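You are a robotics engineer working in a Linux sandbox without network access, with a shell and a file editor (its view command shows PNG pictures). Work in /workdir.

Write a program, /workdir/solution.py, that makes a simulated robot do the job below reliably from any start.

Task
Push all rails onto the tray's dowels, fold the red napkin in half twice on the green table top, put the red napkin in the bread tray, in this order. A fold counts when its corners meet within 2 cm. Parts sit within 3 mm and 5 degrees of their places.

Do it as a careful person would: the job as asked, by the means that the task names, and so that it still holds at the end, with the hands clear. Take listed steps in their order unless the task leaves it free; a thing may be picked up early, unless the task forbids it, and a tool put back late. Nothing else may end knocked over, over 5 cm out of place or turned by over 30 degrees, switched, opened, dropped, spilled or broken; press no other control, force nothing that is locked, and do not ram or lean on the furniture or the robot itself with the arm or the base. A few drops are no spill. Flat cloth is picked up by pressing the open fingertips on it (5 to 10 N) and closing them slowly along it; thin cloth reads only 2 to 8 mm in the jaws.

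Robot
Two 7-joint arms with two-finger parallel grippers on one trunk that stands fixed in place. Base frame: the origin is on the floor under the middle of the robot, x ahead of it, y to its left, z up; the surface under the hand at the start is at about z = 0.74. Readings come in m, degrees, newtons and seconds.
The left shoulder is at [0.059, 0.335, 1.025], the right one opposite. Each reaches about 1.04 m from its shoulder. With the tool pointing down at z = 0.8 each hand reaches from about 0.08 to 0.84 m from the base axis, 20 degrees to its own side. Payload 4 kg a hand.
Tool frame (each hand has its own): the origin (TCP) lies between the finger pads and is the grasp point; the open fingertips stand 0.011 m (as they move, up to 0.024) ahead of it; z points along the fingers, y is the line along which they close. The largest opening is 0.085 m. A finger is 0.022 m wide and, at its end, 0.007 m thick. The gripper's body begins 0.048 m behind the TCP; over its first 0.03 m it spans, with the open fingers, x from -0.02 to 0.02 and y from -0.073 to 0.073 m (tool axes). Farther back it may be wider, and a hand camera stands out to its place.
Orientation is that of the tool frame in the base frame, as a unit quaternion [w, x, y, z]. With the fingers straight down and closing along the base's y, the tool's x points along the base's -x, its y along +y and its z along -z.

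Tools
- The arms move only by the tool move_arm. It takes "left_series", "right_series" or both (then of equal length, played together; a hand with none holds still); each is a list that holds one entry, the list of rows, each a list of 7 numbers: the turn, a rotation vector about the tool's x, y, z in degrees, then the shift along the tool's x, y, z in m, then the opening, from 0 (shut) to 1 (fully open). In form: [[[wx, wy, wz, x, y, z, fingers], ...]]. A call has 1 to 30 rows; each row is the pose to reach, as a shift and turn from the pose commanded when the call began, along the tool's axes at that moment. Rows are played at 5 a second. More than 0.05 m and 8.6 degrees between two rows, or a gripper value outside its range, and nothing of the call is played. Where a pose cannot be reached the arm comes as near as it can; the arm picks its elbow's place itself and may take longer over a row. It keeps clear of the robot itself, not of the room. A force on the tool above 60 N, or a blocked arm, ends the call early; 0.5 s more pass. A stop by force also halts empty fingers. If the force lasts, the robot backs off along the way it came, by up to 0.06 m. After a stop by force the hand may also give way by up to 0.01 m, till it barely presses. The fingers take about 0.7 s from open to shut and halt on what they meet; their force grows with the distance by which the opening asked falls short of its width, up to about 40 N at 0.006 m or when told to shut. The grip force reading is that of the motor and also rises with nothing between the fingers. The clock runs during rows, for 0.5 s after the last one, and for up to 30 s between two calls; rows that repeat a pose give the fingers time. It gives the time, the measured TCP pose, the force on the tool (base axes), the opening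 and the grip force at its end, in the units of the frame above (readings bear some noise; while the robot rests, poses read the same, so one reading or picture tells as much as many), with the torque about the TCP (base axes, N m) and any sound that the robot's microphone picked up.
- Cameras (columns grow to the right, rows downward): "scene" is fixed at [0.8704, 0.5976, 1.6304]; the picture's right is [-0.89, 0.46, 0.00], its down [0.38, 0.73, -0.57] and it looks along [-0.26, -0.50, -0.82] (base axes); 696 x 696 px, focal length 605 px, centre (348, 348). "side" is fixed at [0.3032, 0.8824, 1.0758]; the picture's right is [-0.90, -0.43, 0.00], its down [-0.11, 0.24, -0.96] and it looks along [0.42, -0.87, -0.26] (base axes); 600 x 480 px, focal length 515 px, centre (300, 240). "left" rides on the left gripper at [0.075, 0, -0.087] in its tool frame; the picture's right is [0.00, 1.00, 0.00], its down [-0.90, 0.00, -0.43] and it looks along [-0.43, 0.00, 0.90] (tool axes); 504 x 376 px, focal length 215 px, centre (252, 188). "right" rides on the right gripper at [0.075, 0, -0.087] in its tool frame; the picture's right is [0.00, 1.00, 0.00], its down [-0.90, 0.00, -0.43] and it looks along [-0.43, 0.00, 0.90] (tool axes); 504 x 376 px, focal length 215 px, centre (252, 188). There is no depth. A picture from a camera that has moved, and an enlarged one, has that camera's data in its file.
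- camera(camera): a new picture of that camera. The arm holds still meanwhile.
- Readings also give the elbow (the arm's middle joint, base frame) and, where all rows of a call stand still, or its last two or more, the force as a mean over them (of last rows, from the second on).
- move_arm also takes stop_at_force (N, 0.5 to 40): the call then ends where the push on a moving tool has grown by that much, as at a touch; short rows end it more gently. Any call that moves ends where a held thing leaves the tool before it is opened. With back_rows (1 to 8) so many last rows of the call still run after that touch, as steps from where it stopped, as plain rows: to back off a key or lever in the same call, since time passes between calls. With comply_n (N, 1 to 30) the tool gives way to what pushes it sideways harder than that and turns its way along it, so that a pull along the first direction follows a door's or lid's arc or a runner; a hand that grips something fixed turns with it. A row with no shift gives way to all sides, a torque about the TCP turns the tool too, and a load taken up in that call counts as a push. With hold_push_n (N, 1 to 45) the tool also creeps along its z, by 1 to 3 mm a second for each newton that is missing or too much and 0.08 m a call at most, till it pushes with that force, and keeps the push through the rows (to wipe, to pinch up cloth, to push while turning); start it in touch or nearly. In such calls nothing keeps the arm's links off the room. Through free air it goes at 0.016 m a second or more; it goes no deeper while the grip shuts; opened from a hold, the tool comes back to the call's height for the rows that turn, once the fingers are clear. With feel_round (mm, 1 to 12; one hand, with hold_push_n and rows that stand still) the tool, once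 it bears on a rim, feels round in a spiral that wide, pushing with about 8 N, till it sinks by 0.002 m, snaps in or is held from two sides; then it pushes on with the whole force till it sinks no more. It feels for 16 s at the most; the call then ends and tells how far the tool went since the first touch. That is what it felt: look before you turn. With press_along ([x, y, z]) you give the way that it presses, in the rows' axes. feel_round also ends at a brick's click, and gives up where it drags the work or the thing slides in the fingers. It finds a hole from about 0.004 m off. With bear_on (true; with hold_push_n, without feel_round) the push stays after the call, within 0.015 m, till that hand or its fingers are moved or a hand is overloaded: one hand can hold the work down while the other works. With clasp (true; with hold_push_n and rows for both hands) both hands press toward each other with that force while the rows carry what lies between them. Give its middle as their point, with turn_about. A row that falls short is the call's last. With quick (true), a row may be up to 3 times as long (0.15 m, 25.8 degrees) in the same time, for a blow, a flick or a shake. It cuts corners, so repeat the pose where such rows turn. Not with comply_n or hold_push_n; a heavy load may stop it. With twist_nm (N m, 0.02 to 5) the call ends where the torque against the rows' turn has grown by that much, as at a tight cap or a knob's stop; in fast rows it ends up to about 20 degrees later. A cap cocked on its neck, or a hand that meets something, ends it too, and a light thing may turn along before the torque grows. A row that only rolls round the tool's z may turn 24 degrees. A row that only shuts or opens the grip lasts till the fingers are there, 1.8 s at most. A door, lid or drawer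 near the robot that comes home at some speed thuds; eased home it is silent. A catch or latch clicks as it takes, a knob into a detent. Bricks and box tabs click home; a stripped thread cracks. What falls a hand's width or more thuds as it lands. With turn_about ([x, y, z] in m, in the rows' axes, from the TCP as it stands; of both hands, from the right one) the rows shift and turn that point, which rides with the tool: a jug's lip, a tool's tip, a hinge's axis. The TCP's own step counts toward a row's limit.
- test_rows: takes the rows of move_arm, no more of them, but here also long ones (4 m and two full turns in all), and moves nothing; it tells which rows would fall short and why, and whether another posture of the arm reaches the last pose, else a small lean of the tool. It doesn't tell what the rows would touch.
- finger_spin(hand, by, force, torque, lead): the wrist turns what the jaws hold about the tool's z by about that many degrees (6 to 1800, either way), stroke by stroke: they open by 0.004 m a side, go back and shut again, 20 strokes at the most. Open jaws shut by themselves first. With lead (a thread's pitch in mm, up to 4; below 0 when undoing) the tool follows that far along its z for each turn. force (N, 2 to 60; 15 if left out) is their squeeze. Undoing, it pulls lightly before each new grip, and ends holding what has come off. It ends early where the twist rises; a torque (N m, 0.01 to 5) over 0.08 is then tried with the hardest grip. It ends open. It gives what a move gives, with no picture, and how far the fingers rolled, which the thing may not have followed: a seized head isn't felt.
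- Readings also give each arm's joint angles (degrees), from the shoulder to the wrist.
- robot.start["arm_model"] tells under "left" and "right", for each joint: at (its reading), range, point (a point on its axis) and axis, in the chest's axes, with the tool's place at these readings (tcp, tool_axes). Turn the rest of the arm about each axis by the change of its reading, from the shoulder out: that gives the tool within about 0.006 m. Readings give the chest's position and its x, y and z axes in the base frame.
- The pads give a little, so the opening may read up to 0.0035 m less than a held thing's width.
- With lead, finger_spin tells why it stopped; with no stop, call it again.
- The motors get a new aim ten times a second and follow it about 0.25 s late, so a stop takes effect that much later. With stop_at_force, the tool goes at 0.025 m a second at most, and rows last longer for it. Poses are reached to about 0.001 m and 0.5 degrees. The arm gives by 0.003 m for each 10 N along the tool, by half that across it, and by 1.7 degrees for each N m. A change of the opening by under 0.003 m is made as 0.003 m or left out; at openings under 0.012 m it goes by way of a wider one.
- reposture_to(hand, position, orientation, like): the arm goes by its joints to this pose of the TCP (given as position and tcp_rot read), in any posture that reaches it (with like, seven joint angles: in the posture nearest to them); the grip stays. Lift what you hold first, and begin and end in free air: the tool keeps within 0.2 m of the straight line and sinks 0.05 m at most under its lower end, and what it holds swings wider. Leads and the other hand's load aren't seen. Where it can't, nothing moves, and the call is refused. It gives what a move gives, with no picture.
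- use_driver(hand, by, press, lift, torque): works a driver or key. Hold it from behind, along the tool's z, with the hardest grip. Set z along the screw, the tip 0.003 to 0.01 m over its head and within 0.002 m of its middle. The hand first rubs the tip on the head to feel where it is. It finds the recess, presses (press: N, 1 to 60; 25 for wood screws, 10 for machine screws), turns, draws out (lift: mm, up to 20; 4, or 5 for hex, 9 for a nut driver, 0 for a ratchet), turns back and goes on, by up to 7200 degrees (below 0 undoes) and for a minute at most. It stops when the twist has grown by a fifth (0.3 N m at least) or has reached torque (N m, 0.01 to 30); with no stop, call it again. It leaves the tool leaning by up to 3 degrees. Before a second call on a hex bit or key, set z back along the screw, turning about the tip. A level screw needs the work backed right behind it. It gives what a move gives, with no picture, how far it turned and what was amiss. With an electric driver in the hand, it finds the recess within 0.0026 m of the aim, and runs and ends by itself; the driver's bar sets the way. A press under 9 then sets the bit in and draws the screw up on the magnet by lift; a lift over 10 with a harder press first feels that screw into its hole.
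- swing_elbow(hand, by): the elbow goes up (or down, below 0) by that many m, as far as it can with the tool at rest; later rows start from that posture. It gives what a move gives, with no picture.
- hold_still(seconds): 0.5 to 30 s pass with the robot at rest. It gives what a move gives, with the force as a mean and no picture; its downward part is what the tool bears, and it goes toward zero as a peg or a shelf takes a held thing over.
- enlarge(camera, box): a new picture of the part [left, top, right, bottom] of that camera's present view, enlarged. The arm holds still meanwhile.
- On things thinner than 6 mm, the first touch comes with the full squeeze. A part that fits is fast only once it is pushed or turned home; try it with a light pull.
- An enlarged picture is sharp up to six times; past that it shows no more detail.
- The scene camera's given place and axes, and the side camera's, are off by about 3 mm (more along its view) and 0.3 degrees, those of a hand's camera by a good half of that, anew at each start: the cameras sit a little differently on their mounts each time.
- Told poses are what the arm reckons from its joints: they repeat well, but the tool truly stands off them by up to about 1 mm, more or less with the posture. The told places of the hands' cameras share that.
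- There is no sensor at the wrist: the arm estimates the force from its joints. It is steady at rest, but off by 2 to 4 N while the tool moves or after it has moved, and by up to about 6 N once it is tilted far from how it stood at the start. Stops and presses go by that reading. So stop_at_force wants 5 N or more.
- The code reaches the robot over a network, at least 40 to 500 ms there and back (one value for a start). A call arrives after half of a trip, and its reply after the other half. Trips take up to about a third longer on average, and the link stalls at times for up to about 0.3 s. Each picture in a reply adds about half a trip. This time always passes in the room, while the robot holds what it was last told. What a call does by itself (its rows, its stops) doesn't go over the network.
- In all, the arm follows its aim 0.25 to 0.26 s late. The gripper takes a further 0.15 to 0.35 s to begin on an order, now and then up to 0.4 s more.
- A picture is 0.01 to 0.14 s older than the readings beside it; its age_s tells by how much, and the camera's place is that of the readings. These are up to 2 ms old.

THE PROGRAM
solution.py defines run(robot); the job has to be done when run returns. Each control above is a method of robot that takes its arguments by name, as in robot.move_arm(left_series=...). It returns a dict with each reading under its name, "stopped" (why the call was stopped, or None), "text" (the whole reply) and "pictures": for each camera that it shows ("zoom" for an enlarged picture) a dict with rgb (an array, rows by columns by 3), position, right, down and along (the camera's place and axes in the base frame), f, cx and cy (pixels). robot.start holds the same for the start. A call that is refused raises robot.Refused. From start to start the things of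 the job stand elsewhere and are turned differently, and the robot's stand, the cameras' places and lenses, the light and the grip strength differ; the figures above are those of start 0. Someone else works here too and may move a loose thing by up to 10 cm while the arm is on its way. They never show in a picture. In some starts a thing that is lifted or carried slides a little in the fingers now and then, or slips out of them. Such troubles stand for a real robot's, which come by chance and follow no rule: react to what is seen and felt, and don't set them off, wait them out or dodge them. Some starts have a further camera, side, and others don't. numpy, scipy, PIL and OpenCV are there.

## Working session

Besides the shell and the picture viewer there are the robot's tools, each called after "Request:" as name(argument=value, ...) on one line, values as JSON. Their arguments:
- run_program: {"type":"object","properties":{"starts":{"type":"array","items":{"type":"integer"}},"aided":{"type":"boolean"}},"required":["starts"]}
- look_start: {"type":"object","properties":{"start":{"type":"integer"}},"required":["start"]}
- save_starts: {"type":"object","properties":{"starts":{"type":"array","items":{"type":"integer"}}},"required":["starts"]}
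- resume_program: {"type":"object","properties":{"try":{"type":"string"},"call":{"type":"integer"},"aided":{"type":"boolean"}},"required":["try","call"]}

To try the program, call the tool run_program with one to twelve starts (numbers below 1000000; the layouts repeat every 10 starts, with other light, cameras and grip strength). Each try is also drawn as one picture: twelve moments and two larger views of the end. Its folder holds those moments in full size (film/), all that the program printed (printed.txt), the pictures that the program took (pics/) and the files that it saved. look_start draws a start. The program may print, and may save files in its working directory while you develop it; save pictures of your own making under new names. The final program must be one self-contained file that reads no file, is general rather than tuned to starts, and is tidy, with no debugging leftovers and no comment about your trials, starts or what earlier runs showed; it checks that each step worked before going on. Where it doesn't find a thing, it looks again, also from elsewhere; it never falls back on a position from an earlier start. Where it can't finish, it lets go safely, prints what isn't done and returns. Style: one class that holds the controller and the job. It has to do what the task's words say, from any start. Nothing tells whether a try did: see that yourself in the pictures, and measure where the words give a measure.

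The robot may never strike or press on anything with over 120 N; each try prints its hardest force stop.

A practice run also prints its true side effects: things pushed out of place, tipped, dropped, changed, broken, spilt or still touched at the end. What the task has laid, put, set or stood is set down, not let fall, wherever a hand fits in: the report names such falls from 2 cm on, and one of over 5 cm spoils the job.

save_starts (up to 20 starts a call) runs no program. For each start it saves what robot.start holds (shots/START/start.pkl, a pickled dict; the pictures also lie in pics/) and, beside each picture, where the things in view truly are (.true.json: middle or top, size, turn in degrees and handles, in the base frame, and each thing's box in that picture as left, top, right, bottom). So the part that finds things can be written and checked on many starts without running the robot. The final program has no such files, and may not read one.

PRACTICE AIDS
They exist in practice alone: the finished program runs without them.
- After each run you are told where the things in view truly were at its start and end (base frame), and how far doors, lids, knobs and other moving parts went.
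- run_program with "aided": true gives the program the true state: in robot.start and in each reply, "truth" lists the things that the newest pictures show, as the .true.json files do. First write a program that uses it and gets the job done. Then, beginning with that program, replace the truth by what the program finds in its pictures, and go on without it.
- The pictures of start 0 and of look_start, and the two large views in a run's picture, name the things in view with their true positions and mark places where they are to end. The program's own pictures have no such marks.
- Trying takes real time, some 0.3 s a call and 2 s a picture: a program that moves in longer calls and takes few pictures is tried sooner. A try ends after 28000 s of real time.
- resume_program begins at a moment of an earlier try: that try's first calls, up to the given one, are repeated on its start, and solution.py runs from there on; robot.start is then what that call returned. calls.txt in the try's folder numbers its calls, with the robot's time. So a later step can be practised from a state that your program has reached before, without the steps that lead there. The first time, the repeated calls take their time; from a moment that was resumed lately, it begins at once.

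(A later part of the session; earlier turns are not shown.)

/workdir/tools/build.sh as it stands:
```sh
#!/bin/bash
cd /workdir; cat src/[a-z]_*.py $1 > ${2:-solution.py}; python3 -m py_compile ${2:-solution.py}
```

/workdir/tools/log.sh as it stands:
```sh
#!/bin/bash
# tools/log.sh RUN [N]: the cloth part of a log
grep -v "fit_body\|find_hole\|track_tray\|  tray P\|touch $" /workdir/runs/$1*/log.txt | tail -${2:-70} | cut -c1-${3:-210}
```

```bash
cd /workdir && rm -rf /tmp/src_051 && cp -r src /tmp/src_051 && tools/log.sh 051_start43 110 190
```

```text
  < find_rails = ((long, P([0.725 0.282 0.755]|[0. 0. 0.]), True)) [call 146 cpu 1.3]
     true: [('s', [0.866, -0.476, 0.767], -92.0, 0), ('s', [0.555, -0.465, 0.767], 88.0, 0), ('s', [0.796, -0.473, 0.767], -92.0, 0), ('l', [0.707, -0.596, 0.767], -2.0, 0), ('l', [0.726, 0.
  < free_place = P([0.7   0.05  0.755]|[0. 0. 0.]) [call 146 cpu 0.3]
  > pick_rail (left, (long, P([0.725 0.282 0.755]|[0. 0. 0.]), True))  [call 146 t=268]
  < pick_rail = P([-0.0178  0.      0.0099]|[  0.  -29.5 179.9]) [call 151 cpu 0.1]
  > lay_rail (left, P([-0.0178  0.      0.0099]|[  0.  -29.5 179.9]), P([0.7   0.05  0.755]|[0. 0. 0.]))  [call 151 t=281]
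  > pick_rail (right, (long, P([0.7   0.05  0.755]|[0. 0. 0.]), True))  [call 155 t=290]
  < pick_rail = P([-0.0186  0.      0.0089]|[  0.  -29.8 179.9]) [call 160 cpu 0.1]
< fetch_rail = P([-0.0186  0.      0.0089]|[  0.  -29.8 179.9]) [call 160 cpu 1.9]
> seat_rail (left, P([-0.0186  0.      0.0089]|[  0.  -29.8 179.9]))  [call 160 t=300]
  < rail_in_hand = (P([-0.0184  0.0001  0.0091]|[  -0.3  -29.8 -179.9]), [250.4826 100.0065], view) [call 161 cpu 0.1]
  < rail_in_hand = (P([-0.0184  0.0001  0.0091]|[  -0.3  -29.8 -179.9]), [251.1127 100.4212], view) [call 163 cpu 0.0]
  > push_rail (P([ 0.7245 -0.3459  0.784 ]|[  -2.2  -29.8 -179.9]))  [call 169 t=313]
  < push_rail = True [call 171 cpu 0.0]
     off goal mm [ 0.3  0.5 -0.2] [-2.0, -0.7, 0.5]
< check_slots = None [call 175 cpu 0.0]
   seated ['far', 'divider', 'near', 'right', 'left']
   true: [('s', [0.866, -0.476, 0.767], -92.0, 0), ('s', [0.555, -0.465, 0.767], 88.0, 0), ('s', [0.795, -0.474, 0.767], -92.0, 0), ('l', [0.706, -0.596, 0.767], -2.0, 0), ('l', [0.714, -0.3
> put_tray_back ()  [call 175 t=323]
< measure_bench = None [call 179 cpu 0.0]
   bench P([0.4992 0.     0.74  ]|[-0.1  0.   0. ])
< view_napkin = view [call 185 cpu 0.3]
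   sides [0.1959 0.2209] fill 0.74 folds None
   napkin [[727,-105,741],[767,-167,759],[688,-264,741],[616,-38,741]] open 0.32 pairs [ 75 126 129 163 199 237]
< lies_open = False [call 185 cpu 0.0]
> drape (view)  [call 185 t=337]
  < own_corners = (([ 0.617 -0.04   0.742], -67.7819, 0.8944, 0.9029428), ([ 0.687 -0.261  0.742], 102.1713, 0.9191, 0.7111987)) [call 185 cpu 0.2]
< drape = False [call 185 cpu 0.2]
> spread (view, 0)  [call 185 t=337]
  < own_corners = (([ 0.617 -0.04   0.742], -67.7819, 0.8944, 0.9029428), ([ 0.687 -0.261  0.742], 102.1713, 0.9191, 0.7111987)) [call 185 cpu 0.1]
  > pinch ({left: ([ 0.617 -0.04   0.742], -67.7819, 0.8944, 0.9029428), right: ([ 0.687 -0.261  0.742], 102.1713, 0.9191, 0.7111987)})  [call 185 t=337]
     gaps [0.002, 0.002] {left: P([0. 0. 0.]|[ 135.4    7.1 -172.9]), right: P([0. 0. 0.]|[-135.4    7.1  172.9])}
  > hang ()  [call 194 t=362]
  > lay_out ()  [call 198 t=373]
< view_napkin = view [call 204 cpu 0.1]
   sides [0.2686 0.3156] fill 0.96 folds None
   napkin [[608,152,741],[624,-168,741],[817,-157,751],[824,147,760]] open 0.79 pairs [193 216 304 320 373 373]
  < own_corners = (([ 0.626 -0.166  0.742], 50.1109, 0.8763, 0.9091871), ([0.607 0.15  0.742], -42.7566, 0.8516, 0.90489453)) [call 204 cpu 0.1]
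< lies_open = True [call 204 cpu 0.1]
> drag (P([ 0.6163 -0.0076  0.74  ]|[3.3 0.  0. ]), -0.0190)  [call 204 t=391]
< view_napkin = view [call 211 cpu 0.1]
   sides [0.264 0.318] fill 0.97 folds 0
   napkin [[483,158,735],[483,-158,729],[677,-160,754],[699,145,759]] open 0.79 pairs [195 217 305 316 372 373]
> fold (P([ 0.482  -0.0005  0.74  ]|[0. 0. 0.]), 0.3090)  [call 211 t=408]
  > scoop (P([ 0.482  -0.0005  0.74  ]|[0. 0. 0.]), 0.3090, {left: 0.1305, right: -0.1305}, -0.0000)  [call 211 t=408]
      carried (0.0, 0.04, 45) gaps [0.0016, 0.0016]
     gaps [0.0016, 0.0016] {left: P([0.0205 0.1304 0.    ]|[ 89.9   0.  180. ]), right: P([ 0.0199 -0.1305  0.    ]|[ -90.1    0.  -180. ])}
      lower corner ([0.5676 0.1614 0.742 ], -55.1414, 0.8605, 0.78513545)
       napkin [[711,158,907],[709,-159,911],[557,-164,744],[565,161,741]] open 0.52 pairs [221 225 317 325 389 392]
      lower corner ([ 0.5568 -0.1586  0.742 ], 38.8586, 0.8286, 0.8084285)
       napkin [[711,158,907],[709,-159,911],[557,-164,744],[565,161,741]] open 0.52 pairs [221 225 317 325 389 392]
      lower corner ([0.5659 0.1593 0.742 ], -49.4263, 0.9606, 0.9179135)
       napkin [[641,157,848],[628,-159,851],[555,-164,744],[565,160,741]] open 0.5 pairs [129 131 316 324 343 348]
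      lower corner ([ 0.557  -0.1621  0.742 ], 43.5737, 0.9740, 0.89812374)
       napkin [[641,157,848],[628,-159,851],[555,-164,744],[565,160,741]] open 0.5 pairs [129 131 316 324 343 348]
      carried (0.004, 0.016, 45) gaps [0.0016, 0.0016]
  < view_napkin = view [call 231 cpu 0.1]
     sides [0.1608 0.3262] fill 0.98 folds 0
     napkin [[564,157,749],[558,-161,744],[555,-164,743],[564,161,741]] open 0.5 pairs [  4   8 318 321 322 325]
< view_napkin = view [call 233 cpu 0.1]
   sides [0.16  0.328] fill 0.97 folds 1
   napkin [[564,157,749],[558,-161,744],[555,-164,743],[564,161,741]] open 0.5 pairs [  4   8 318 321 322 325]
> drag (P([ 0.6355 -0.1655  0.74  ]|[87.4  0.   0. ]), 0.0350)  [call 233 t=458]
< view_napkin = view [call 239 cpu 0.1]
   sides [0.1616 0.3238] fill 0.97 folds 1
   napkin [[846,96,748],[530,67,743],[528,69,742],[849,97,741]] open 0.5 pairs [  3   7 317 319 320 322]
> drag (P([ 0.5358 -0.0124  0.74  ]|[4.7 0.  0. ]), -0.0190)  [call 239 t=476]
< view_napkin = view [call 246 cpu 0.1]
   sides [0.1611 0.327 ] fill 0.97 folds 1
   napkin [[794,95,748],[479,77,733],[477,79,730],[797,96,741]] open 0.5 pairs [  4   7 315 317 318 320]
> fold (P([ 0.4799 -0.0013  0.74  ]|[0.6 0.  0. ]), 0.1577)  [call 246 t=491]
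  > scoop (P([ 0.4799 -0.0013  0.74  ]|[0.6 0.  0. ]), 0.1577, {left: 0.0549, right: -0.0549}, 13)  [call 246 t=491]
      carried (0.0, 0.04, 45) gaps [0.002, 0.002]
     gaps [0.002, 0.002] {left: P([0.023  0.0546 0.    ]|[ 89.3  13.  180. ]), right: P([ 0.0216 -0.0551  0.    ]|[ -90.7   13.  -180. ])}
      lower corner ([0.5774 0.1007 0.742 ], -51.1414, 0.7821, 0.87689316)
       napkin [[583,101,741],[713,73,916],[713,76,915],[577,96,747]] open 0.26 pairs [  3   9 217 218 218 219]
      lower corner ([ 0.56  -0.054  0.742], 31.8586, 0.8446, 0.3234621)
       napkin [[583,101,741],[713,73,916],[713,76,915],[577,96,747]] open 0.26 pairs [  3   9 217 218 218 219]
      lower corner ([0.5755 0.1002 0.742 ], -47.4126, 0.8693, 0.9032891)
       napkin [[582,101,741],[650,87,857],[651,91,855],[576,96,746]] open 0.26 pairs [  4   9 132 133 133 135]
      lower corner ([ 0.5619 -0.0545  0.742 ], 36.5874, 0.9953, 0.3739262)
       napkin [[582,101,741],[650,87,857],[651,91,855],[576,96,746]] open 0.26 pairs [  4   9 132 133 133 135]
      carried (0.004, 0.019, 45) gaps [0.002, 0.002]
  < view_napkin = view [call 266 cpu 0.1]
     sides [0.1646 0.166 ] fill 0.97 folds 1
     napkin [[582,101,741],[572,95,745],[573,97,745],[576,97,743]] open 0.26 pairs [ 2  3  4  7 10 12]
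< view_napkin = view [call 268 cpu 0.1]
   sides [0.1655 0.1669] fill 0.96 folds 2
   napkin [[582,101,741],[572,95,745],[573,97,745],[576,97,743]] open 0.26 pairs [ 2  3  4  7 10 12]
< lies_in_tray = False [call 268 cpu 0.0]
> drag (P([0.5668 0.0184 0.74  ]|[-3.5  0.   0. ]), -0.0190)  [call 268 t=541]
< view_napkin = view [call 274 cpu 0.1]
   sides [0.1655 0.1658] fill 0.97 folds 2
   napkin [[492,85,740],[482,79,744],[483,81,743],[486,80,742]] open 0.26 pairs [ 2  3  4  8 10 12]
< lies_in_tray = False [call 274 cpu 0.0]
> put_in_tray (P([0.4791 0.0011 0.74  ]|[-1.2  0.   0. ]), 0.1623)  [call 274 t=553]
  > scoop (P([0.4791 0.0011 0.74  ]|[-1.2  0.   0. ]), 0.1623, {right: 0.0200}, 0)  [call 274 t=553]
      carried (0.0, 0.04, 45) gaps [0.0852, 0.0029]
     gaps [0.0852, 0.0029] {right: P([0.0227 0.0204 0.    ]|[-89.   0. 180.])}
  > lay_packet (P([ 0.6754 -0.4688  0.752 ]|[-2.3  0.   0. ]))  [call 283 t=573]
      carried (-0.073, 0.018, 32) gaps [0.0852, 0.0029]
< view_napkin = view [call 288 cpu 0.1]
   sides [0.154 0.174] fill 0.90 folds 2
   napkin [[608,-387,753],[603,-388,758],[602,-388,757],[603,-389,755]] open 0.22 pairs [1 2 3 5 7 7]
< lies_in_tray = True [call 288 cpu 0.1]
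< check_slots = None [call 290 cpu 0.1]
   seated ['far', 'divider', 'near', 'right', 'left']
   true: [('s', [0.866, -0.476, 0.767], -92.0, 0), ('s', [0.555, -0.465, 0.767], 88.0, 0), ('s', [0.795, -0.474, 0.767], -92.0, 0), ('l', [0.706, -0.596, 0.767], -2.0, 0), ('l', [0.714, -0.3
The rails are on their dowels, and the folded napkin lies in the tray.
END call 291 t 590.1
```

View /workdir/runs/051_start43/film.png

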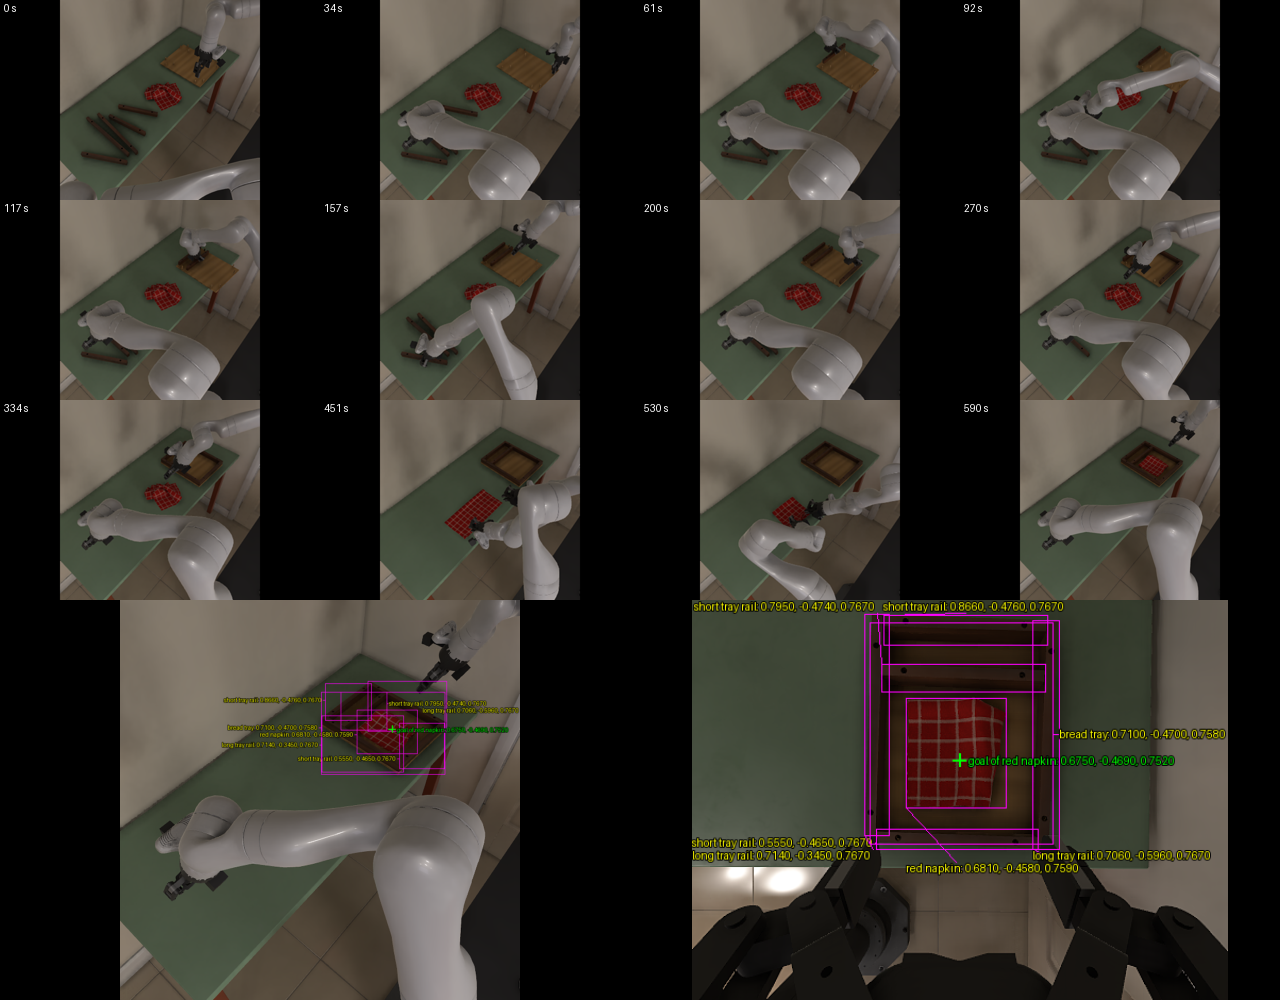

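```bash
cd /workdir && grep -h "napkin \[\|Once more\|^> spread\|^> fold\|^> drape\|sides" runs/051_start49/log.txt | cut -c1-170
```

```text
   sides [0.226  0.2485] fill 0.70 folds None
   napkin [[732,-104,741],[778,-134,766],[670,-257,741],[600,-18,741]] open 0.37 pairs [ 60 157 165 165 213 249]
> drape (view)  [call 174 t=271]
> spread (view, 0)  [call 174 t=271]
   sides [0.276 0.316] fill 0.97 folds None
   napkin [[605,147,741],[614,-172,741],[810,-152,747],[843,144,750]] open 0.8 pairs [197 238 297 319 362 390]
   sides [0.272 0.322] fill 0.96 folds 0
   napkin [[485,159,732],[481,-157,731],[681,-148,748],[721,150,750]] open 0.8 pairs [200 236 300 316 364 390]
> fold (P([0.481  0.0005 0.74  ]|[-0.4  0.   0. ]), 0.3130)  [call 201 t=335]
       napkin [[710,156,910],[709,-159,910],[557,-162,741],[567,161,741]] open 0.53 pairs [221 227 315 323 388 391]
       napkin [[710,156,910],[709,-159,910],[557,-162,741],[567,161,741]] open 0.53 pairs [221 227 315 323 388 391]
       napkin [[644,157,851],[627,-158,852],[555,-161,741],[568,161,741]] open 0.51 pairs [132 133 315 322 342 348]
       napkin [[644,157,851],[627,-158,851],[555,-161,741],[568,161,741]] open 0.51 pairs [131 133 315 322 342 348]
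     sides [0.1608 0.3251] fill 0.98 folds 0
     napkin [[568,161,742],[556,-158,742],[555,-162,741],[567,162,741]] open 0.51 pairs [  1   4 319 320 323 324]
   sides [0.1615 0.3253] fill 0.98 folds 1
   napkin [[568,161,742],[556,-158,742],[555,-162,741],[567,162,741]] open 0.51 pairs [  1   4 319 320 323 324]
   sides [0.1618 0.324 ] fill 0.97 folds 1
   napkin [[842,101,742],[528,62,742],[525,63,741],[843,102,741]] open 0.5 pairs [  1   3 316 317 319 320]
   sides [0.1613 0.3272] fill 0.97 folds 1
   napkin [[795,101,742],[481,77,734],[480,78,728],[796,101,741]] open 0.5 pairs [  1   6 315 315 316 317]
> fold (P([ 0.4834 -0.0024  0.74  ]|[0.9 0.  0. ]), 0.1609)  [call 235 t=407]
       napkin [[572,102,741],[712,72,914],[711,72,914],[572,100,744]] open 0.26 pairs [  1   3 221 222 223 224]
       napkin [[572,102,741],[712,72,914],[711,73,914],[572,100,744]] open 0.26 pairs [  1   3 221 222 223 224]
       napkin [[572,102,741],[646,90,855],[645,90,854],[571,100,743]] open 0.26 pairs [  1   2 133 135 135 136]
       napkin [[572,102,741],[645,89,855],[645,90,854],[571,100,743]] open 0.26 pairs [  1   2 133 134 135 135]
     sides [0.165  0.1663] fill 0.97 folds 1
     napkin [[572,102,741],[567,96,744],[566,96,743],[571,101,743]] open 0.26 pairs [1 2 6 7 8 8]
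   sides [0.1639 0.1649] fill 0.97 folds 2
   napkin [[572,102,741],[567,96,744],[566,96,743],[571,101,743]] open 0.26 pairs [1 2 6 7 8 8]
   sides [0.1643 0.1667] fill 0.98 folds 2
   napkin [[488,85,738],[483,79,740],[482,79,738],[487,83,739]] open 0.26 pairs [2 2 5 6 8 8]
   sides [0.1705 0.1733] fill 0.97 folds 2
   napkin [[604,-335,753],[602,-339,756],[597,-340,755],[603,-336,755]] open 0.26 pairs [2 3 5 5 7 8]
```

Request:
run_program(starts=[40,41,42,44,45,46,47,48], aided=true)

```text
start 40: the program ran to its end; ended at 494 s after 293 calls; force stops 0; side effects: none; picture: runs/052_start40/film.png
truly, at the start (base frame, m): short tray rail middle [0.644, 0.134, 0.755], turned 4.0 degrees; short tray rail middle [0.663, 0.295, 0.755], turned -179.0 degrees; short tray rail middle [0.706, 0.21, 0.755], turned 12.0 degrees; long tray rail middle [0.709, 0.053, 0.755], turned 8.0 degrees; long tray rail middle [0.765, 0.38, 0.755], turned 3.0 degrees; red napkin middle [0.696, -0.08, 0.758], its own corners [[0.727, -0.055, 0.741], [0.767, -0.117, 0.759], [0.688, -0.214, 0.741], [0.616, 0.012, 0.741]], 32% lying open; green table top top [0.77, -0.08, 0.74], turned -90.0 degrees; bread tray inside top [0.675, -0.415, 0.752], turned -90.0 degrees; bread tray middle [0.71, -0.415, 0.758], turned -90.0 degrees
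truly, at the end (base frame, m): short tray rail middle [0.87, -0.426, 0.767], turned -92.0 degrees; short tray rail middle [0.558, -0.414, 0.767], turned 88.0 degrees; short tray rail middle [0.799, -0.424, 0.767], turned -93.0 degrees; long tray rail middle [0.709, -0.546, 0.767], turned -2.0 degrees; long tray rail middle [0.719, -0.294, 0.767], turned -2.0 degrees; red napkin middle [0.683, -0.413, 0.755], its own corners [[0.607, -0.338, 0.753], [0.606, -0.333, 0.757], [0.609, -0.331, 0.756], [0.603, -0.34, 0.753]], 26% lying open; green table top top [0.77, -0.08, 0.74], turned -90.0 degrees; bread tray inside top [0.679, -0.419, 0.752], turned -92.0 degrees; bread tray middle [0.714, -0.421, 0.758], turned -92.0 degrees
The rails are on their dowels, and the folded napkin lies in the tray.
END call 293 t 493.6

start 41: the program ran to its end; ended at 511 s after 306 calls; force stops 0; side effects: none; picture: runs/052_start41/film.png
truly, at the start (base frame, m): short tray rail middle [0.658, 0.085, 0.755], turned -162.0 degrees; short tray rail middle [0.747, 0.191, 0.755], turned 179.0 degrees; short tray rail middle [0.71, 0.241, 0.755], turned 0.0 degrees; long tray rail middle [0.72, 0.303, 0.755], turned -8.0 degrees; long tray rail middle [0.691, 0.423, 0.755], turned -13.0 degrees; red napkin middle [0.696, -0.08, 0.758], its own corners [[0.727, -0.055, 0.741], [0.767, -0.117, 0.759], [0.688, -0.214, 0.741], [0.616, 0.012, 0.741]], 32% lying open; green table top top [0.77, -0.08, 0.74], turned -90.0 degrees; bread tray inside top [0.675, -0.415, 0.752], turned -90.0 degrees; bread tray middle [0.71, -0.415, 0.758], turned -90.0 degrees
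truly, at the end (base frame, m): short tray rail middle [0.869, -0.425, 0.767], turned 88.0 degrees; short tray rail middle [0.798, -0.423, 0.767], turned 88.0 degrees; short tray rail middle [0.557, -0.415, 0.767], turned -92.0 degrees; long tray rail middle [0.708, -0.546, 0.767], turned -2.0 degrees; long tray rail middle [0.717, -0.294, 0.767], turned -2.0 degrees; red napkin middle [0.681, -0.403, 0.759], its own corners [[0.606, -0.335, 0.753], [0.604, -0.335, 0.756], [0.601, -0.335, 0.754], [0.606, -0.334, 0.754]], 21% lying open; green table top top [0.77, -0.08, 0.74], turned -90.0 degrees; bread tray inside top [0.677, -0.419, 0.752], turned -92.0 degrees; bread tray middle [0.713, -0.42, 0.758], turned -92.0 degrees
The rails are on their dowels, and the folded napkin lies in the tray.
END call 306 t 510.7

start 42: the program ran to its end; ended at 528 s after 341 calls; force stops 0; side effects: none; picture: runs/052_start42/film.png
truly, at the start (base frame, m): short tray rail middle [0.731, 0.133, 0.755], turned 172.0 degrees; short tray rail middle [0.701, 0.193, 0.755], turned 5.0 degrees; short tray rail middle [0.691, 0.261, 0.755], turned 3.0 degrees; long tray rail middle [0.739, 0.313, 0.755], turned -2.0 degrees; long tray rail middle [0.78, 0.397, 0.755], turned 9.0 degrees; red napkin middle [0.689, -0.113, 0.753], its own corners [[0.724, -0.092, 0.74], [0.78, -0.139, 0.757], [0.687, -0.262, 0.741], [0.578, -0.015, 0.741]], 38% lying open; green table top top [0.77, -0.08, 0.74], turned -90.0 degrees; bread tray inside top [0.675, -0.415, 0.752], turned -90.0 degrees
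truly, at the end (base frame, m): short tray rail middle [0.798, -0.425, 0.767], turned 88.0 degrees; short tray rail middle [0.869, -0.428, 0.767], turned -93.0 degrees; short tray rail middle [0.558, -0.414, 0.767], turned -93.0 degrees; long tray rail middle [0.707, -0.548, 0.767], turned -3.0 degrees; long tray rail middle [0.719, -0.295, 0.767], turned -3.0 degrees; red napkin middle [0.684, -0.409, 0.758], its own corners [[0.606, -0.336, 0.753], [0.604, -0.34, 0.757], [0.602, -0.341, 0.757], [0.605, -0.336, 0.754]], 23% lying open; green table top top [0.77, -0.08, 0.74], turned -90.0 degrees; bread tray inside top [0.678, -0.42, 0.752], turned -93.0 degrees; bread tray middle [0.714, -0.421, 0.758], turned -93.0 degrees
Once more: stopped in row 8 (left hand): the held thing left the tool
Once more: stopped in row 5 (left hand): the held thing left the tool
Once more: stopped in row 6 (right hand): the held thing left the tool
The rails are on their dowels, and the folded napkin lies in the tray.
END call 341 t 528.1

start 44: the program ran to its end; ended at 559 s after 294 calls; force stops 0; side effects: none; picture: runs/052_start44/film.png
truly, at the start (base frame, m): short tray rail middle [0.707, -0.051, 0.755], turned -1.0 degrees; short tray rail middle [0.811, 0.026, 0.755], turned 6.0 degrees; short tray rail middle [0.693, 0.123, 0.755], turned -167.0 degrees; long tray rail middle [0.71, 0.189, 0.755], turned 0.0 degrees; long tray rail middle [0.777, 0.321, 0.755], turned 2.0 degrees; red napkin middle [0.634, -0.218, 0.755], its own corners [[0.674, -0.182, 0.741], [0.724, -0.252, 0.76], [0.641, -0.31, 0.741], [0.537, -0.122, 0.742]], 36% lying open; green table top top [0.77, -0.18, 0.74], turned -90.0 degrees; bread tray inside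 top [0.675, -0.515, 0.752], turned -90.0 degrees; bread tray middle [0.71, -0.515, 0.758], turned -90.0 degrees
truly, at the end (base frame, m): short tray rail middle [0.868, -0.526, 0.767], turned -92.0 degrees; short tray rail middle [0.557, -0.515, 0.767], turned -92.0 degrees; short tray rail middle [0.797, -0.523, 0.767], turned 88.0 degrees; long tray rail middle [0.708, -0.646, 0.767], turned -2.0 degrees; long tray rail middle [0.717, -0.394, 0.767], turned -2.0 degrees; red napkin middle [0.663, 0.004, 0.744], its own corners [[0.706, 0.159, 0.742], [0.739, -0.145, 0.753], [0.517, -0.159, 0.741], [0.527, 0.164, 0.741]], 76% lying open; green table top top [0.77, -0.18, 0.74], turned -90.0 degrees; bread tray inside top [0.677, -0.519, 0.752], turned -92.0 degrees
Crash ise RuntimeError("dev limit on " + name)
                        ^^^^^^^^^^^^^^^^^^^^^^^^^^^^^^^^^^^^^^^^^^
RuntimeError: de
END call 294 t 558.9

start 45: the program ran to its end; ended at 581 s after 295 calls; force stops 0; side effects: none; picture: runs/052_start45/film.png
truly, at the start (base frame, m): short tray rail middle [0.709, 0.079, 0.755], turned 175.0 degrees; short tray rail middle [0.717, 0.154, 0.755], turned 12.0 degrees; short tray rail middle [0.645, 0.233, 0.755], turned 3.0 degrees; long tray rail middle [0.736, 0.31, 0.755], turned -7.0 degrees; long tray rail middle [0.739, 0.38, 0.755], turned 176.0 degrees; red napkin middle [0.696, -0.08, 0.758], its own corners [[0.727, -0.055, 0.741], [0.767, -0.117, 0.759], [0.688, -0.214, 0.741], [0.616, 0.012, 0.741]], 32% lying open; green table top top [0.77, -0.08, 0.74], turned -90.0 degrees; bread tray inside top [0.675, -0.415, 0.752], turned -90.0 degrees; bread tray middle [0.71, -0.415, 0.758], turned -90.0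 degrees
truly, at the end (base frame, m): short tray rail middle [0.866, -0.421, 0.767], turned 89.0 degrees; short tray rail middle [0.795, -0.42, 0.767], turned -91.0 degrees; short tray rail middle [0.554, -0.416, 0.767], turned -91.0 degrees; long tray rail middle [0.708, -0.545, 0.767], turned -1.0 degrees; long tray rail middle [0.713, -0.293, 0.767], turned 179.0 degrees; red napkin middle [0.677, -0.403, 0.759], its own corners [[0.595, -0.336, 0.753], [0.595, -0.336, 0.758], [0.593, -0.337, 0.757], [0.595, -0.335, 0.756]], 24% lying open; green table top top [0.77, -0.08, 0.74], turned -90.0 degrees; bread tray inside top [0.675, -0.418, 0.752], turned -91.0 degrees; bread tray middle [0.71, -0.418, 0.758], turned -91.0 degrees
The rails are on their dowels, and the folded napkin lies in the tray.
END call 295 t 581.2

start 46: the program ran to its end; ended at 665 s after 394 calls; force stops 0; side effects: none; picture: runs/052_start46/film.png
truly, at the start (base frame, m): short tray rail middle [0.667, 0.16, 0.755], turned -16.0 degrees; short tray rail middle [0.724, 0.508, 0.755], turned -177.0 degrees; short tray rail middle [0.641, 0.263, 0.755], turned -17.0 degrees; long tray rail middle [0.741, 0.343, 0.755], turned 4.0 degrees; long tray rail middle [0.71, 0.387, 0.755], turned 0.0 degrees; red napkin middle [0.696, -0.03, 0.758], its own corners [[0.727, -0.005, 0.741], [0.767, -0.067, 0.759], [0.688, -0.164, 0.741], [0.616, 0.062, 0.741]], 32% lying open; green table top top [0.77, -0.03, 0.74], turned -90.0 degrees; bread tray inside top [0.675, -0.365, 0.752], turned -90.0 degrees
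truly, at the end (base frame, m): short tray rail middle [0.87, -0.381, 0.767], turned -93.0 degrees; short tray rail middle [0.559, -0.362, 0.767], turned -93.0 degrees; short tray rail middle [0.799, -0.377, 0.767], turned -94.0 degrees; long tray rail middle [0.707, -0.497, 0.767], turned -3.0 degrees; long tray rail middle [0.722, -0.245, 0.767], turned -3.0 degrees; red napkin middle [0.683, -0.364, 0.757], its own corners [[0.608, -0.286, 0.753], [0.607, -0.283, 0.757], [0.607, -0.285, 0.756], [0.603, -0.29, 0.754]], 25% lying open; green table top top [0.77, -0.03, 0.74], turned -90.0 degrees; bread tray inside top [0.679, -0.37, 0.752], turned -93.0 degrees; bread tray middle [0.715, -0.372, 0.758], turned -93.0 degrees
Once more: stopped in row 5 (left hand): the held thing left the tool
Once more: the jaws did not close on the rail
Once more: stopped in row 22 (right hand): the held thing left the tool
The rails are on their dowels, and the folded napkin lies in the tray.
END call 394 t 665.1

start 47: the program ran to its end; ended at 464 s after 291 calls; force stops 0; side effects: none; picture: runs/052_start47/film.png
truly, at the start (base frame, m): short tray rail middle [0.693, 0.104, 0.755], turned 164.0 degrees; short tray rail middle [0.675, 0.19, 0.755], turned -2.0 degrees; short tray rail middle [0.747, 0.251, 0.755], turned -2.0 degrees; long tray rail middle [0.733, 0.306, 0.755], turned 4.0 degrees; long tray rail middle [0.815, 0.382, 0.755], turned -7.0 degrees; red napkin middle [0.659, -0.129, 0.753], its own corners [[0.69, -0.109, 0.741], [0.746, -0.174, 0.756], [0.667, -0.251, 0.742], [0.57, -0.011, 0.741]], 35% lying open; green table top top [0.77, -0.08, 0.74], turned -90.0 degrees; bread tray inside top [0.675, -0.415, 0.752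], turned -90.0 degrees; bread tray middle [0.71, -0.415, 0.758], turned -90.0 degrees
truly, at the end (base frame, m): short tray rail middle [0.869, -0.426, 0.767], turned 88.0 degrees; short tray rail middle [0.797, -0.423, 0.767], turned -92.0 degrees; short tray rail middle [0.556, -0.415, 0.767], turned -92.0 degrees; long tray rail middle [0.708, -0.546, 0.767], turned -2.0 degrees; long tray rail middle [0.717, -0.294, 0.767], turned -2.0 degrees; red napkin middle [0.682, -0.406, 0.76], its own corners [[0.607, -0.336, 0.753], [0.603, -0.338, 0.756], [0.601, -0.34, 0.756], [0.604, -0.336, 0.754]], 23% lying open; green table top top [0.77, -0.08, 0.74], turned -90.0 degrees; bread tray inside top [0.677, -0.419, 0.752], turned -92.0 degrees; bread tray middle [0.712, -0.42, 0.758], turned -92.0 degrees
The rails are on their dowels, and the folded napkin lies in the tray.
END call 291 t 464.4

start 48: the program ran to its end; ended at 699 s after 407 calls; force stops 0; side effects: none; picture: runs/052_start48/film.png
truly, at the start (base frame, m): short tray rail middle [0.71, 0.095, 0.755], turned 0.0 degrees; short tray rail middle [0.72, 0.144, 0.755], turned -171.0 degrees; short tray rail middle [0.688, 0.043, 0.755], turned -9.0 degrees; long tray rail middle [0.752, 0.25, 0.755], turned -5.0 degrees; long tray rail middle [0.729, 0.364, 0.755], turned 176.0 degrees; red napkin middle [0.696, -0.13, 0.758], its own corners [[0.727, -0.105, 0.741], [0.767, -0.167, 0.759], [0.688, -0.264, 0.741], [0.616, -0.038, 0.741]], 32% lying open; green table top top [0.77, -0.13, 0.74], turned -90.0 degrees; bread tray inside top [0.675, -0.465, 0.752], turned -90.0 degrees
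truly, at the end (base frame, m): short tray rail middle [0.794, -0.48, 0.767], turned -92.0 degrees; short tray rail middle [0.554, -0.472, 0.767], turned 88.0 degrees; short tray rail middle [0.866, -0.482, 0.767], turned -92.0 degrees; long tray rail middle [0.706, -0.603, 0.767], turned -2.0 degrees; long tray rail middle [0.714, -0.351, 0.767], turned 178.0 degrees; red napkin middle [0.682, -0.465, 0.76], its own corners [[0.604, -0.392, 0.753], [0.599, -0.399, 0.756], [0.597, -0.4, 0.755], [0.602, -0.393, 0.754]], 23% lying open; green table top top [0.77, -0.13, 0.74], turned -90.0 degrees; bread tray inside top [0.674, -0.476, 0.752], turned -92.0 degrees; bread tray middle [0.71, -0.477, 0.758], turned -92.0 degrees
Once more: stopped in row 9 (right hand): the held thing left the tool
Once more: stopped in row 10 (right hand): the held thing left the tool
Once more: stopped in row 6 (right hand): the held thing left the tool
Once more: stopped in row 13 (left hand): the held thing left the tool
Once more: stopped in row 5 (right hand): the held thing left the tool
The rails are on their dowels, and the folded napkin lies in the tray.
END call 407 t 698.6
```

```bash
cd /workdir && tools/log.sh 052_start44 95 230; cat tools/naps.py
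```

```text
  < own_corners = (([ 0.538 -0.124  0.742], -63.1194, 0.8905, 0.841061)) [call 174 cpu 0.1]
< drape = False [call 174 cpu 0.1]
> spread (view, 0)  [call 174 t=285]
  < own_corners = (([ 0.538 -0.124  0.742], -63.1194, 0.8905, 0.841061)) [call 174 cpu 0.1]
  > pinch ({left: ([ 0.538 -0.124  0.742], -63.1194, 0.8905, 0.841061), right: ([ 0.596 -0.334  0.74 ], 79.11157, 0.0000, 0.0000)})  [call 174 t=285]
     gaps [0.0021, 0.0029] {left: P([0. 0. 0.]|[ 135.4    7.1 -172.9]), right: P([0. 0. 0.]|[-135.4    7.1  172.9])}
  > hang ()  [call 183 t=312]
  > lay_out ()  [call 187 t=320]
< view_napkin = view [call 194 cpu 0.1]
   sides [0.2716 0.2718] fill 0.89 folds None
   napkin [[600,108,741],[657,-80,741],[848,-139,745],[822,115,754]] open 0.63 pairs [196 199 222 255 255 350]
< lies_open = False [call 194 cpu 0.0]
> drape (view)  [call 194 t=339]
  < own_corners = (([0.599 0.107 0.742], -38.8338, 0.8826, 0.8706186)) [call 194 cpu 0.1]
< drape = True [call 200 cpu 0.2]
< view_napkin = view [call 202 cpu 0.1]
   sides [0.2679 0.2891] fill 0.86 folds None
   napkin [[593,182,741],[551,-79,741],[714,-129,742],[798,120,742]] open 0.65 pairs [170 214 262 264 317 333]
< lies_open = False [call 202 cpu 0.0]
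> spread (view, 0)  [call 202 t=362]
  < own_corners = (([ 0.554 -0.076  0.742], 24.6572, 0.9135, 0.8535368), ([0.594 0.182 0.742], -52.8176, 0.8522, 0.8107608)) [call 202 cpu 0.1]
  > pinch ({left: ([0.594 0.182 0.742], -52.8176, 0.8522, 0.8107608), right: ([ 0.554 -0.076  0.742], 24.6572, 0.9135, 0.8535368)})  [call 202 t=362]
     gaps [0.0021, 0.0021] {left: P([0. 0. 0.]|[ 135.4    7.1 -172.9]), right: P([0. 0. 0.]|[  44.6   -7.1 -172.9])}
  > hang ()  [call 211 t=391]
  > lay_out ()  [call 215 t=399]
< view_napkin = view [call 223 cpu 0.1]
   sides [0.28  0.318] fill 0.96 folds None
   napkin [[828,147,742],[832,-160,755],[611,-171,741],[606,148,741]] open 0.81 pairs [221 222 307 319 382 384]
  < own_corners = (([0.609 0.144 0.742], -45.8966, 0.9080, 0.84529096), ([ 0.614 -0.173  0.742], 49.9271, 0.8977, 0.80646795)) [call 223 cpu 0.1]
< lies_open = True [call 223 cpu 0.1]
> drag (P([ 0.612 -0.014  0.74 ]|[0.7 0.  0. ]), -0.0190)  [call 223 t=420]
< view_napkin = view [call 230 cpu 0.1]
   sides [0.272 0.316] fill 0.96 folds 0
   napkin [[700,157,742],[700,-151,754],[495,-157,720],[481,162,730]] open 0.78 pairs [207 219 308 319 375 382]
> drag (P([0.4875 0.     0.74  ]|[1.3 0.  0. ]), 0.0350)  [call 230 t=436]
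< view_napkin = view [call 237 cpu 0.1]
   sides [0.268  0.3229] fill 0.92 folds 0
   napkin [[708,159,742],[737,-144,753],[519,-160,741],[527,163,741]] open 0.76 pairs [181 218 304 323 370 372]
> drag (P([ 0.5259 -0.0029  0.74  ]|[-1.3  0.   0. ]), -0.0190)  [call 237 t=449]
< view_napkin = view [call 244 cpu 0.1]
   sides [0.272 0.316] fill 0.95 folds 0
   napkin [[701,157,742],[697,-150,754],[499,-155,716],[481,165,731]] open 0.77 pairs [201 220 307 320 372 382]
> drag (P([0.489  0.0025 0.74  ]|[1.8 0.  0. ]), 0.0350)  [call 244 t=462]
< view_napkin = view [call 251 cpu 0.1]
   sides [0.2665 0.3219] fill 0.91 folds 0
   napkin [[701,157,742],[735,-147,753],[514,-160,741],[529,163,741]] open 0.74 pairs [172 221 306 323 368 372]
> drag (P([ 0.5211 -0.0043  0.74  ]|[-1.2  0.   0. ]), -0.0190)  [call 251 t=475]
< view_napkin = view [call 258 cpu 0.1]
   sides [0.2763 0.3202] fill 0.95 folds 0
   napkin [[708,156,742],[699,-152,754],[495,-152,717],[487,168,736]] open 0.8 pairs [207 221 308 320 375 384]
> drag (P([0.4909 0.0053 0.74  ]|[0.3 0.  0. ]), 0.0350)  [call 258 t=488]
< view_napkin = view [call 265 cpu 0.1]
   sides [0.268 0.322] fill 0.92 folds 0
   napkin [[707,155,742],[734,-149,753],[512,-160,741],[530,163,741]] open 0.75 pairs [177 222 305 323 370 372]
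> drag (P([ 0.523  -0.0015  0.74  ]|[-2.9  0.   0. ]), -0.0190)  [call 265 t=501]
< view_napkin = view [call 272 cpu 0.1]
   sides [0.274 0.316] fill 0.97 folds 0
   napkin [[704,158,742],[702,-150,753],[492,-155,721],[483,165,735]] open 0.8 pairs [212 221 308 320 378 384]
> drag (P([0.489 0.003 0.74 ]|[1.1 0.  0. ]), 0.0350)  [call 272 t=514]
< view_napkin = view [call 279 cpu 0.1]
   sides [0.2692 0.3237] fill 0.91 folds 0
   napkin [[704,158,742],[738,-146,753],[515,-159,741],[528,163,741]] open 0.76 pairs [176 223 306 322 369 373]
> drag (P([ 0.5208 -0.0026  0.74  ]|[-1.5  0.   0. ]), -0.0190)  [call 279 t=529]
< view_napkin = view [call 286 cpu 0.1]
   sides [0.276  0.3206] fill 0.96 folds 0
   napkin [[706,158,742],[703,-150,753],[491,-154,723],[485,167,736]] open 0.81 pairs [214 221 308 321 379 385]
> drag (P([0.4902 0.0033 0.74  ]|[0.8 0.  0. ]), 0.0350)  [call 286 t=543]
< view_napkin = view [call 293 cpu 0.1]
   sides [0.268 0.324] fill 0.92 folds 0
   napkin [[706,159,742],[739,-145,753],[517,-159,741],[527,164,741]] open 0.76 pairs [179 222 305 323 369 374]
Crash ise RuntimeError("dev limit on " + name)
                        ^^^^^^^^^^^^^^^^^^^^^^^^^^^^^^^^^^^^^^^^^^
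RuntimeError: dev limit on drag

Traceback (most recent call last):
  File "solution.py", line 1721, in run
    _main(job)
    ~~~~~^^^^^
  File "solution.py", line 1727, in _main
    job.run()
    ~~~~~~~^^
  File "solution.py", line 1595, in run
    steps[0][1]()
    ~~~~~~~~~~~^^
  File "solution.py", line 1564, in fold_and_place_napkin
    self.work_hem(view, self.next_hem(self.folds))
    ~~~~~~~~~~~~~^^^^^^^^^^^^^^^^^^^^^^^^^^^^^^^^^
  File "solution.py", line 1545, in work_hem
    self.drag(hem, -OVERHANG)
    ~~~~~~~~~^^^^^^^^^^^^^^^^
  File "solution.py", line 1654, in g
    if _left[name] < 0: raise RuntimeError("dev limit on " + name)
                        ^^^^^^^^^^^^^^^^^^^^^^^^^^^^^^^^^^^^^^^^^^
RuntimeError: dev limit on drag
END call 294 t 558.9
"""tools/naps.py RUN [first] [count]: top views at each view_napkin, with the true corners"""
import sys,re,ast; sys.path.insert(0,'/workdir/tools')
from show import *
run=os.path.basename(glob.glob(f'/workdir/runs/{sys.argv[1]}*')[0]); a=int(sys.argv[2]) if len(sys.argv)>2 else 0; n=int(sys.argv[3]) if len(sys.argv)>3 else 12
L=open(f'/workdir/runs/{run}/log.txt').read().split('\n'); ims=[];lab=[]
for i,l in enumerate(L):
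    m=re.match(r' *< view_napkin.*call (\d+)',l)
    if m: 
        t=re.search(r'napkin (\[\[.*\]\])',L[i+2]); ims.append((int(m[1]),np.array(ast.literal_eval(t[1]))/1000 if t else []))
out=[]
for call,t in ims[a:a+n]:
    v=viz.load(pic(run,call)); x0,y0=0.46,v['position'][1]-0.22
    im=np.ascontiguousarray(viz.gain(viz.top(v,0.742,x0,x0+0.46,y0,y0+0.44,0.00125)))
    for p in t: cv2.circle(im,(int((p[1]-y0)*800),int((p[0]-x0)*800)),4,(255,255,0),1)
    out.append(im[::-1,::-1]); lab.append(call)
viz.sheet(out,'/tmp/m.png',min(len(out),5),None,lab)
```

```bash
cd /workdir && tools/build.sh "" /tmp/sol.py && python3 tools/naps.py 052_start44 0 10
```

```text
(no output)
```

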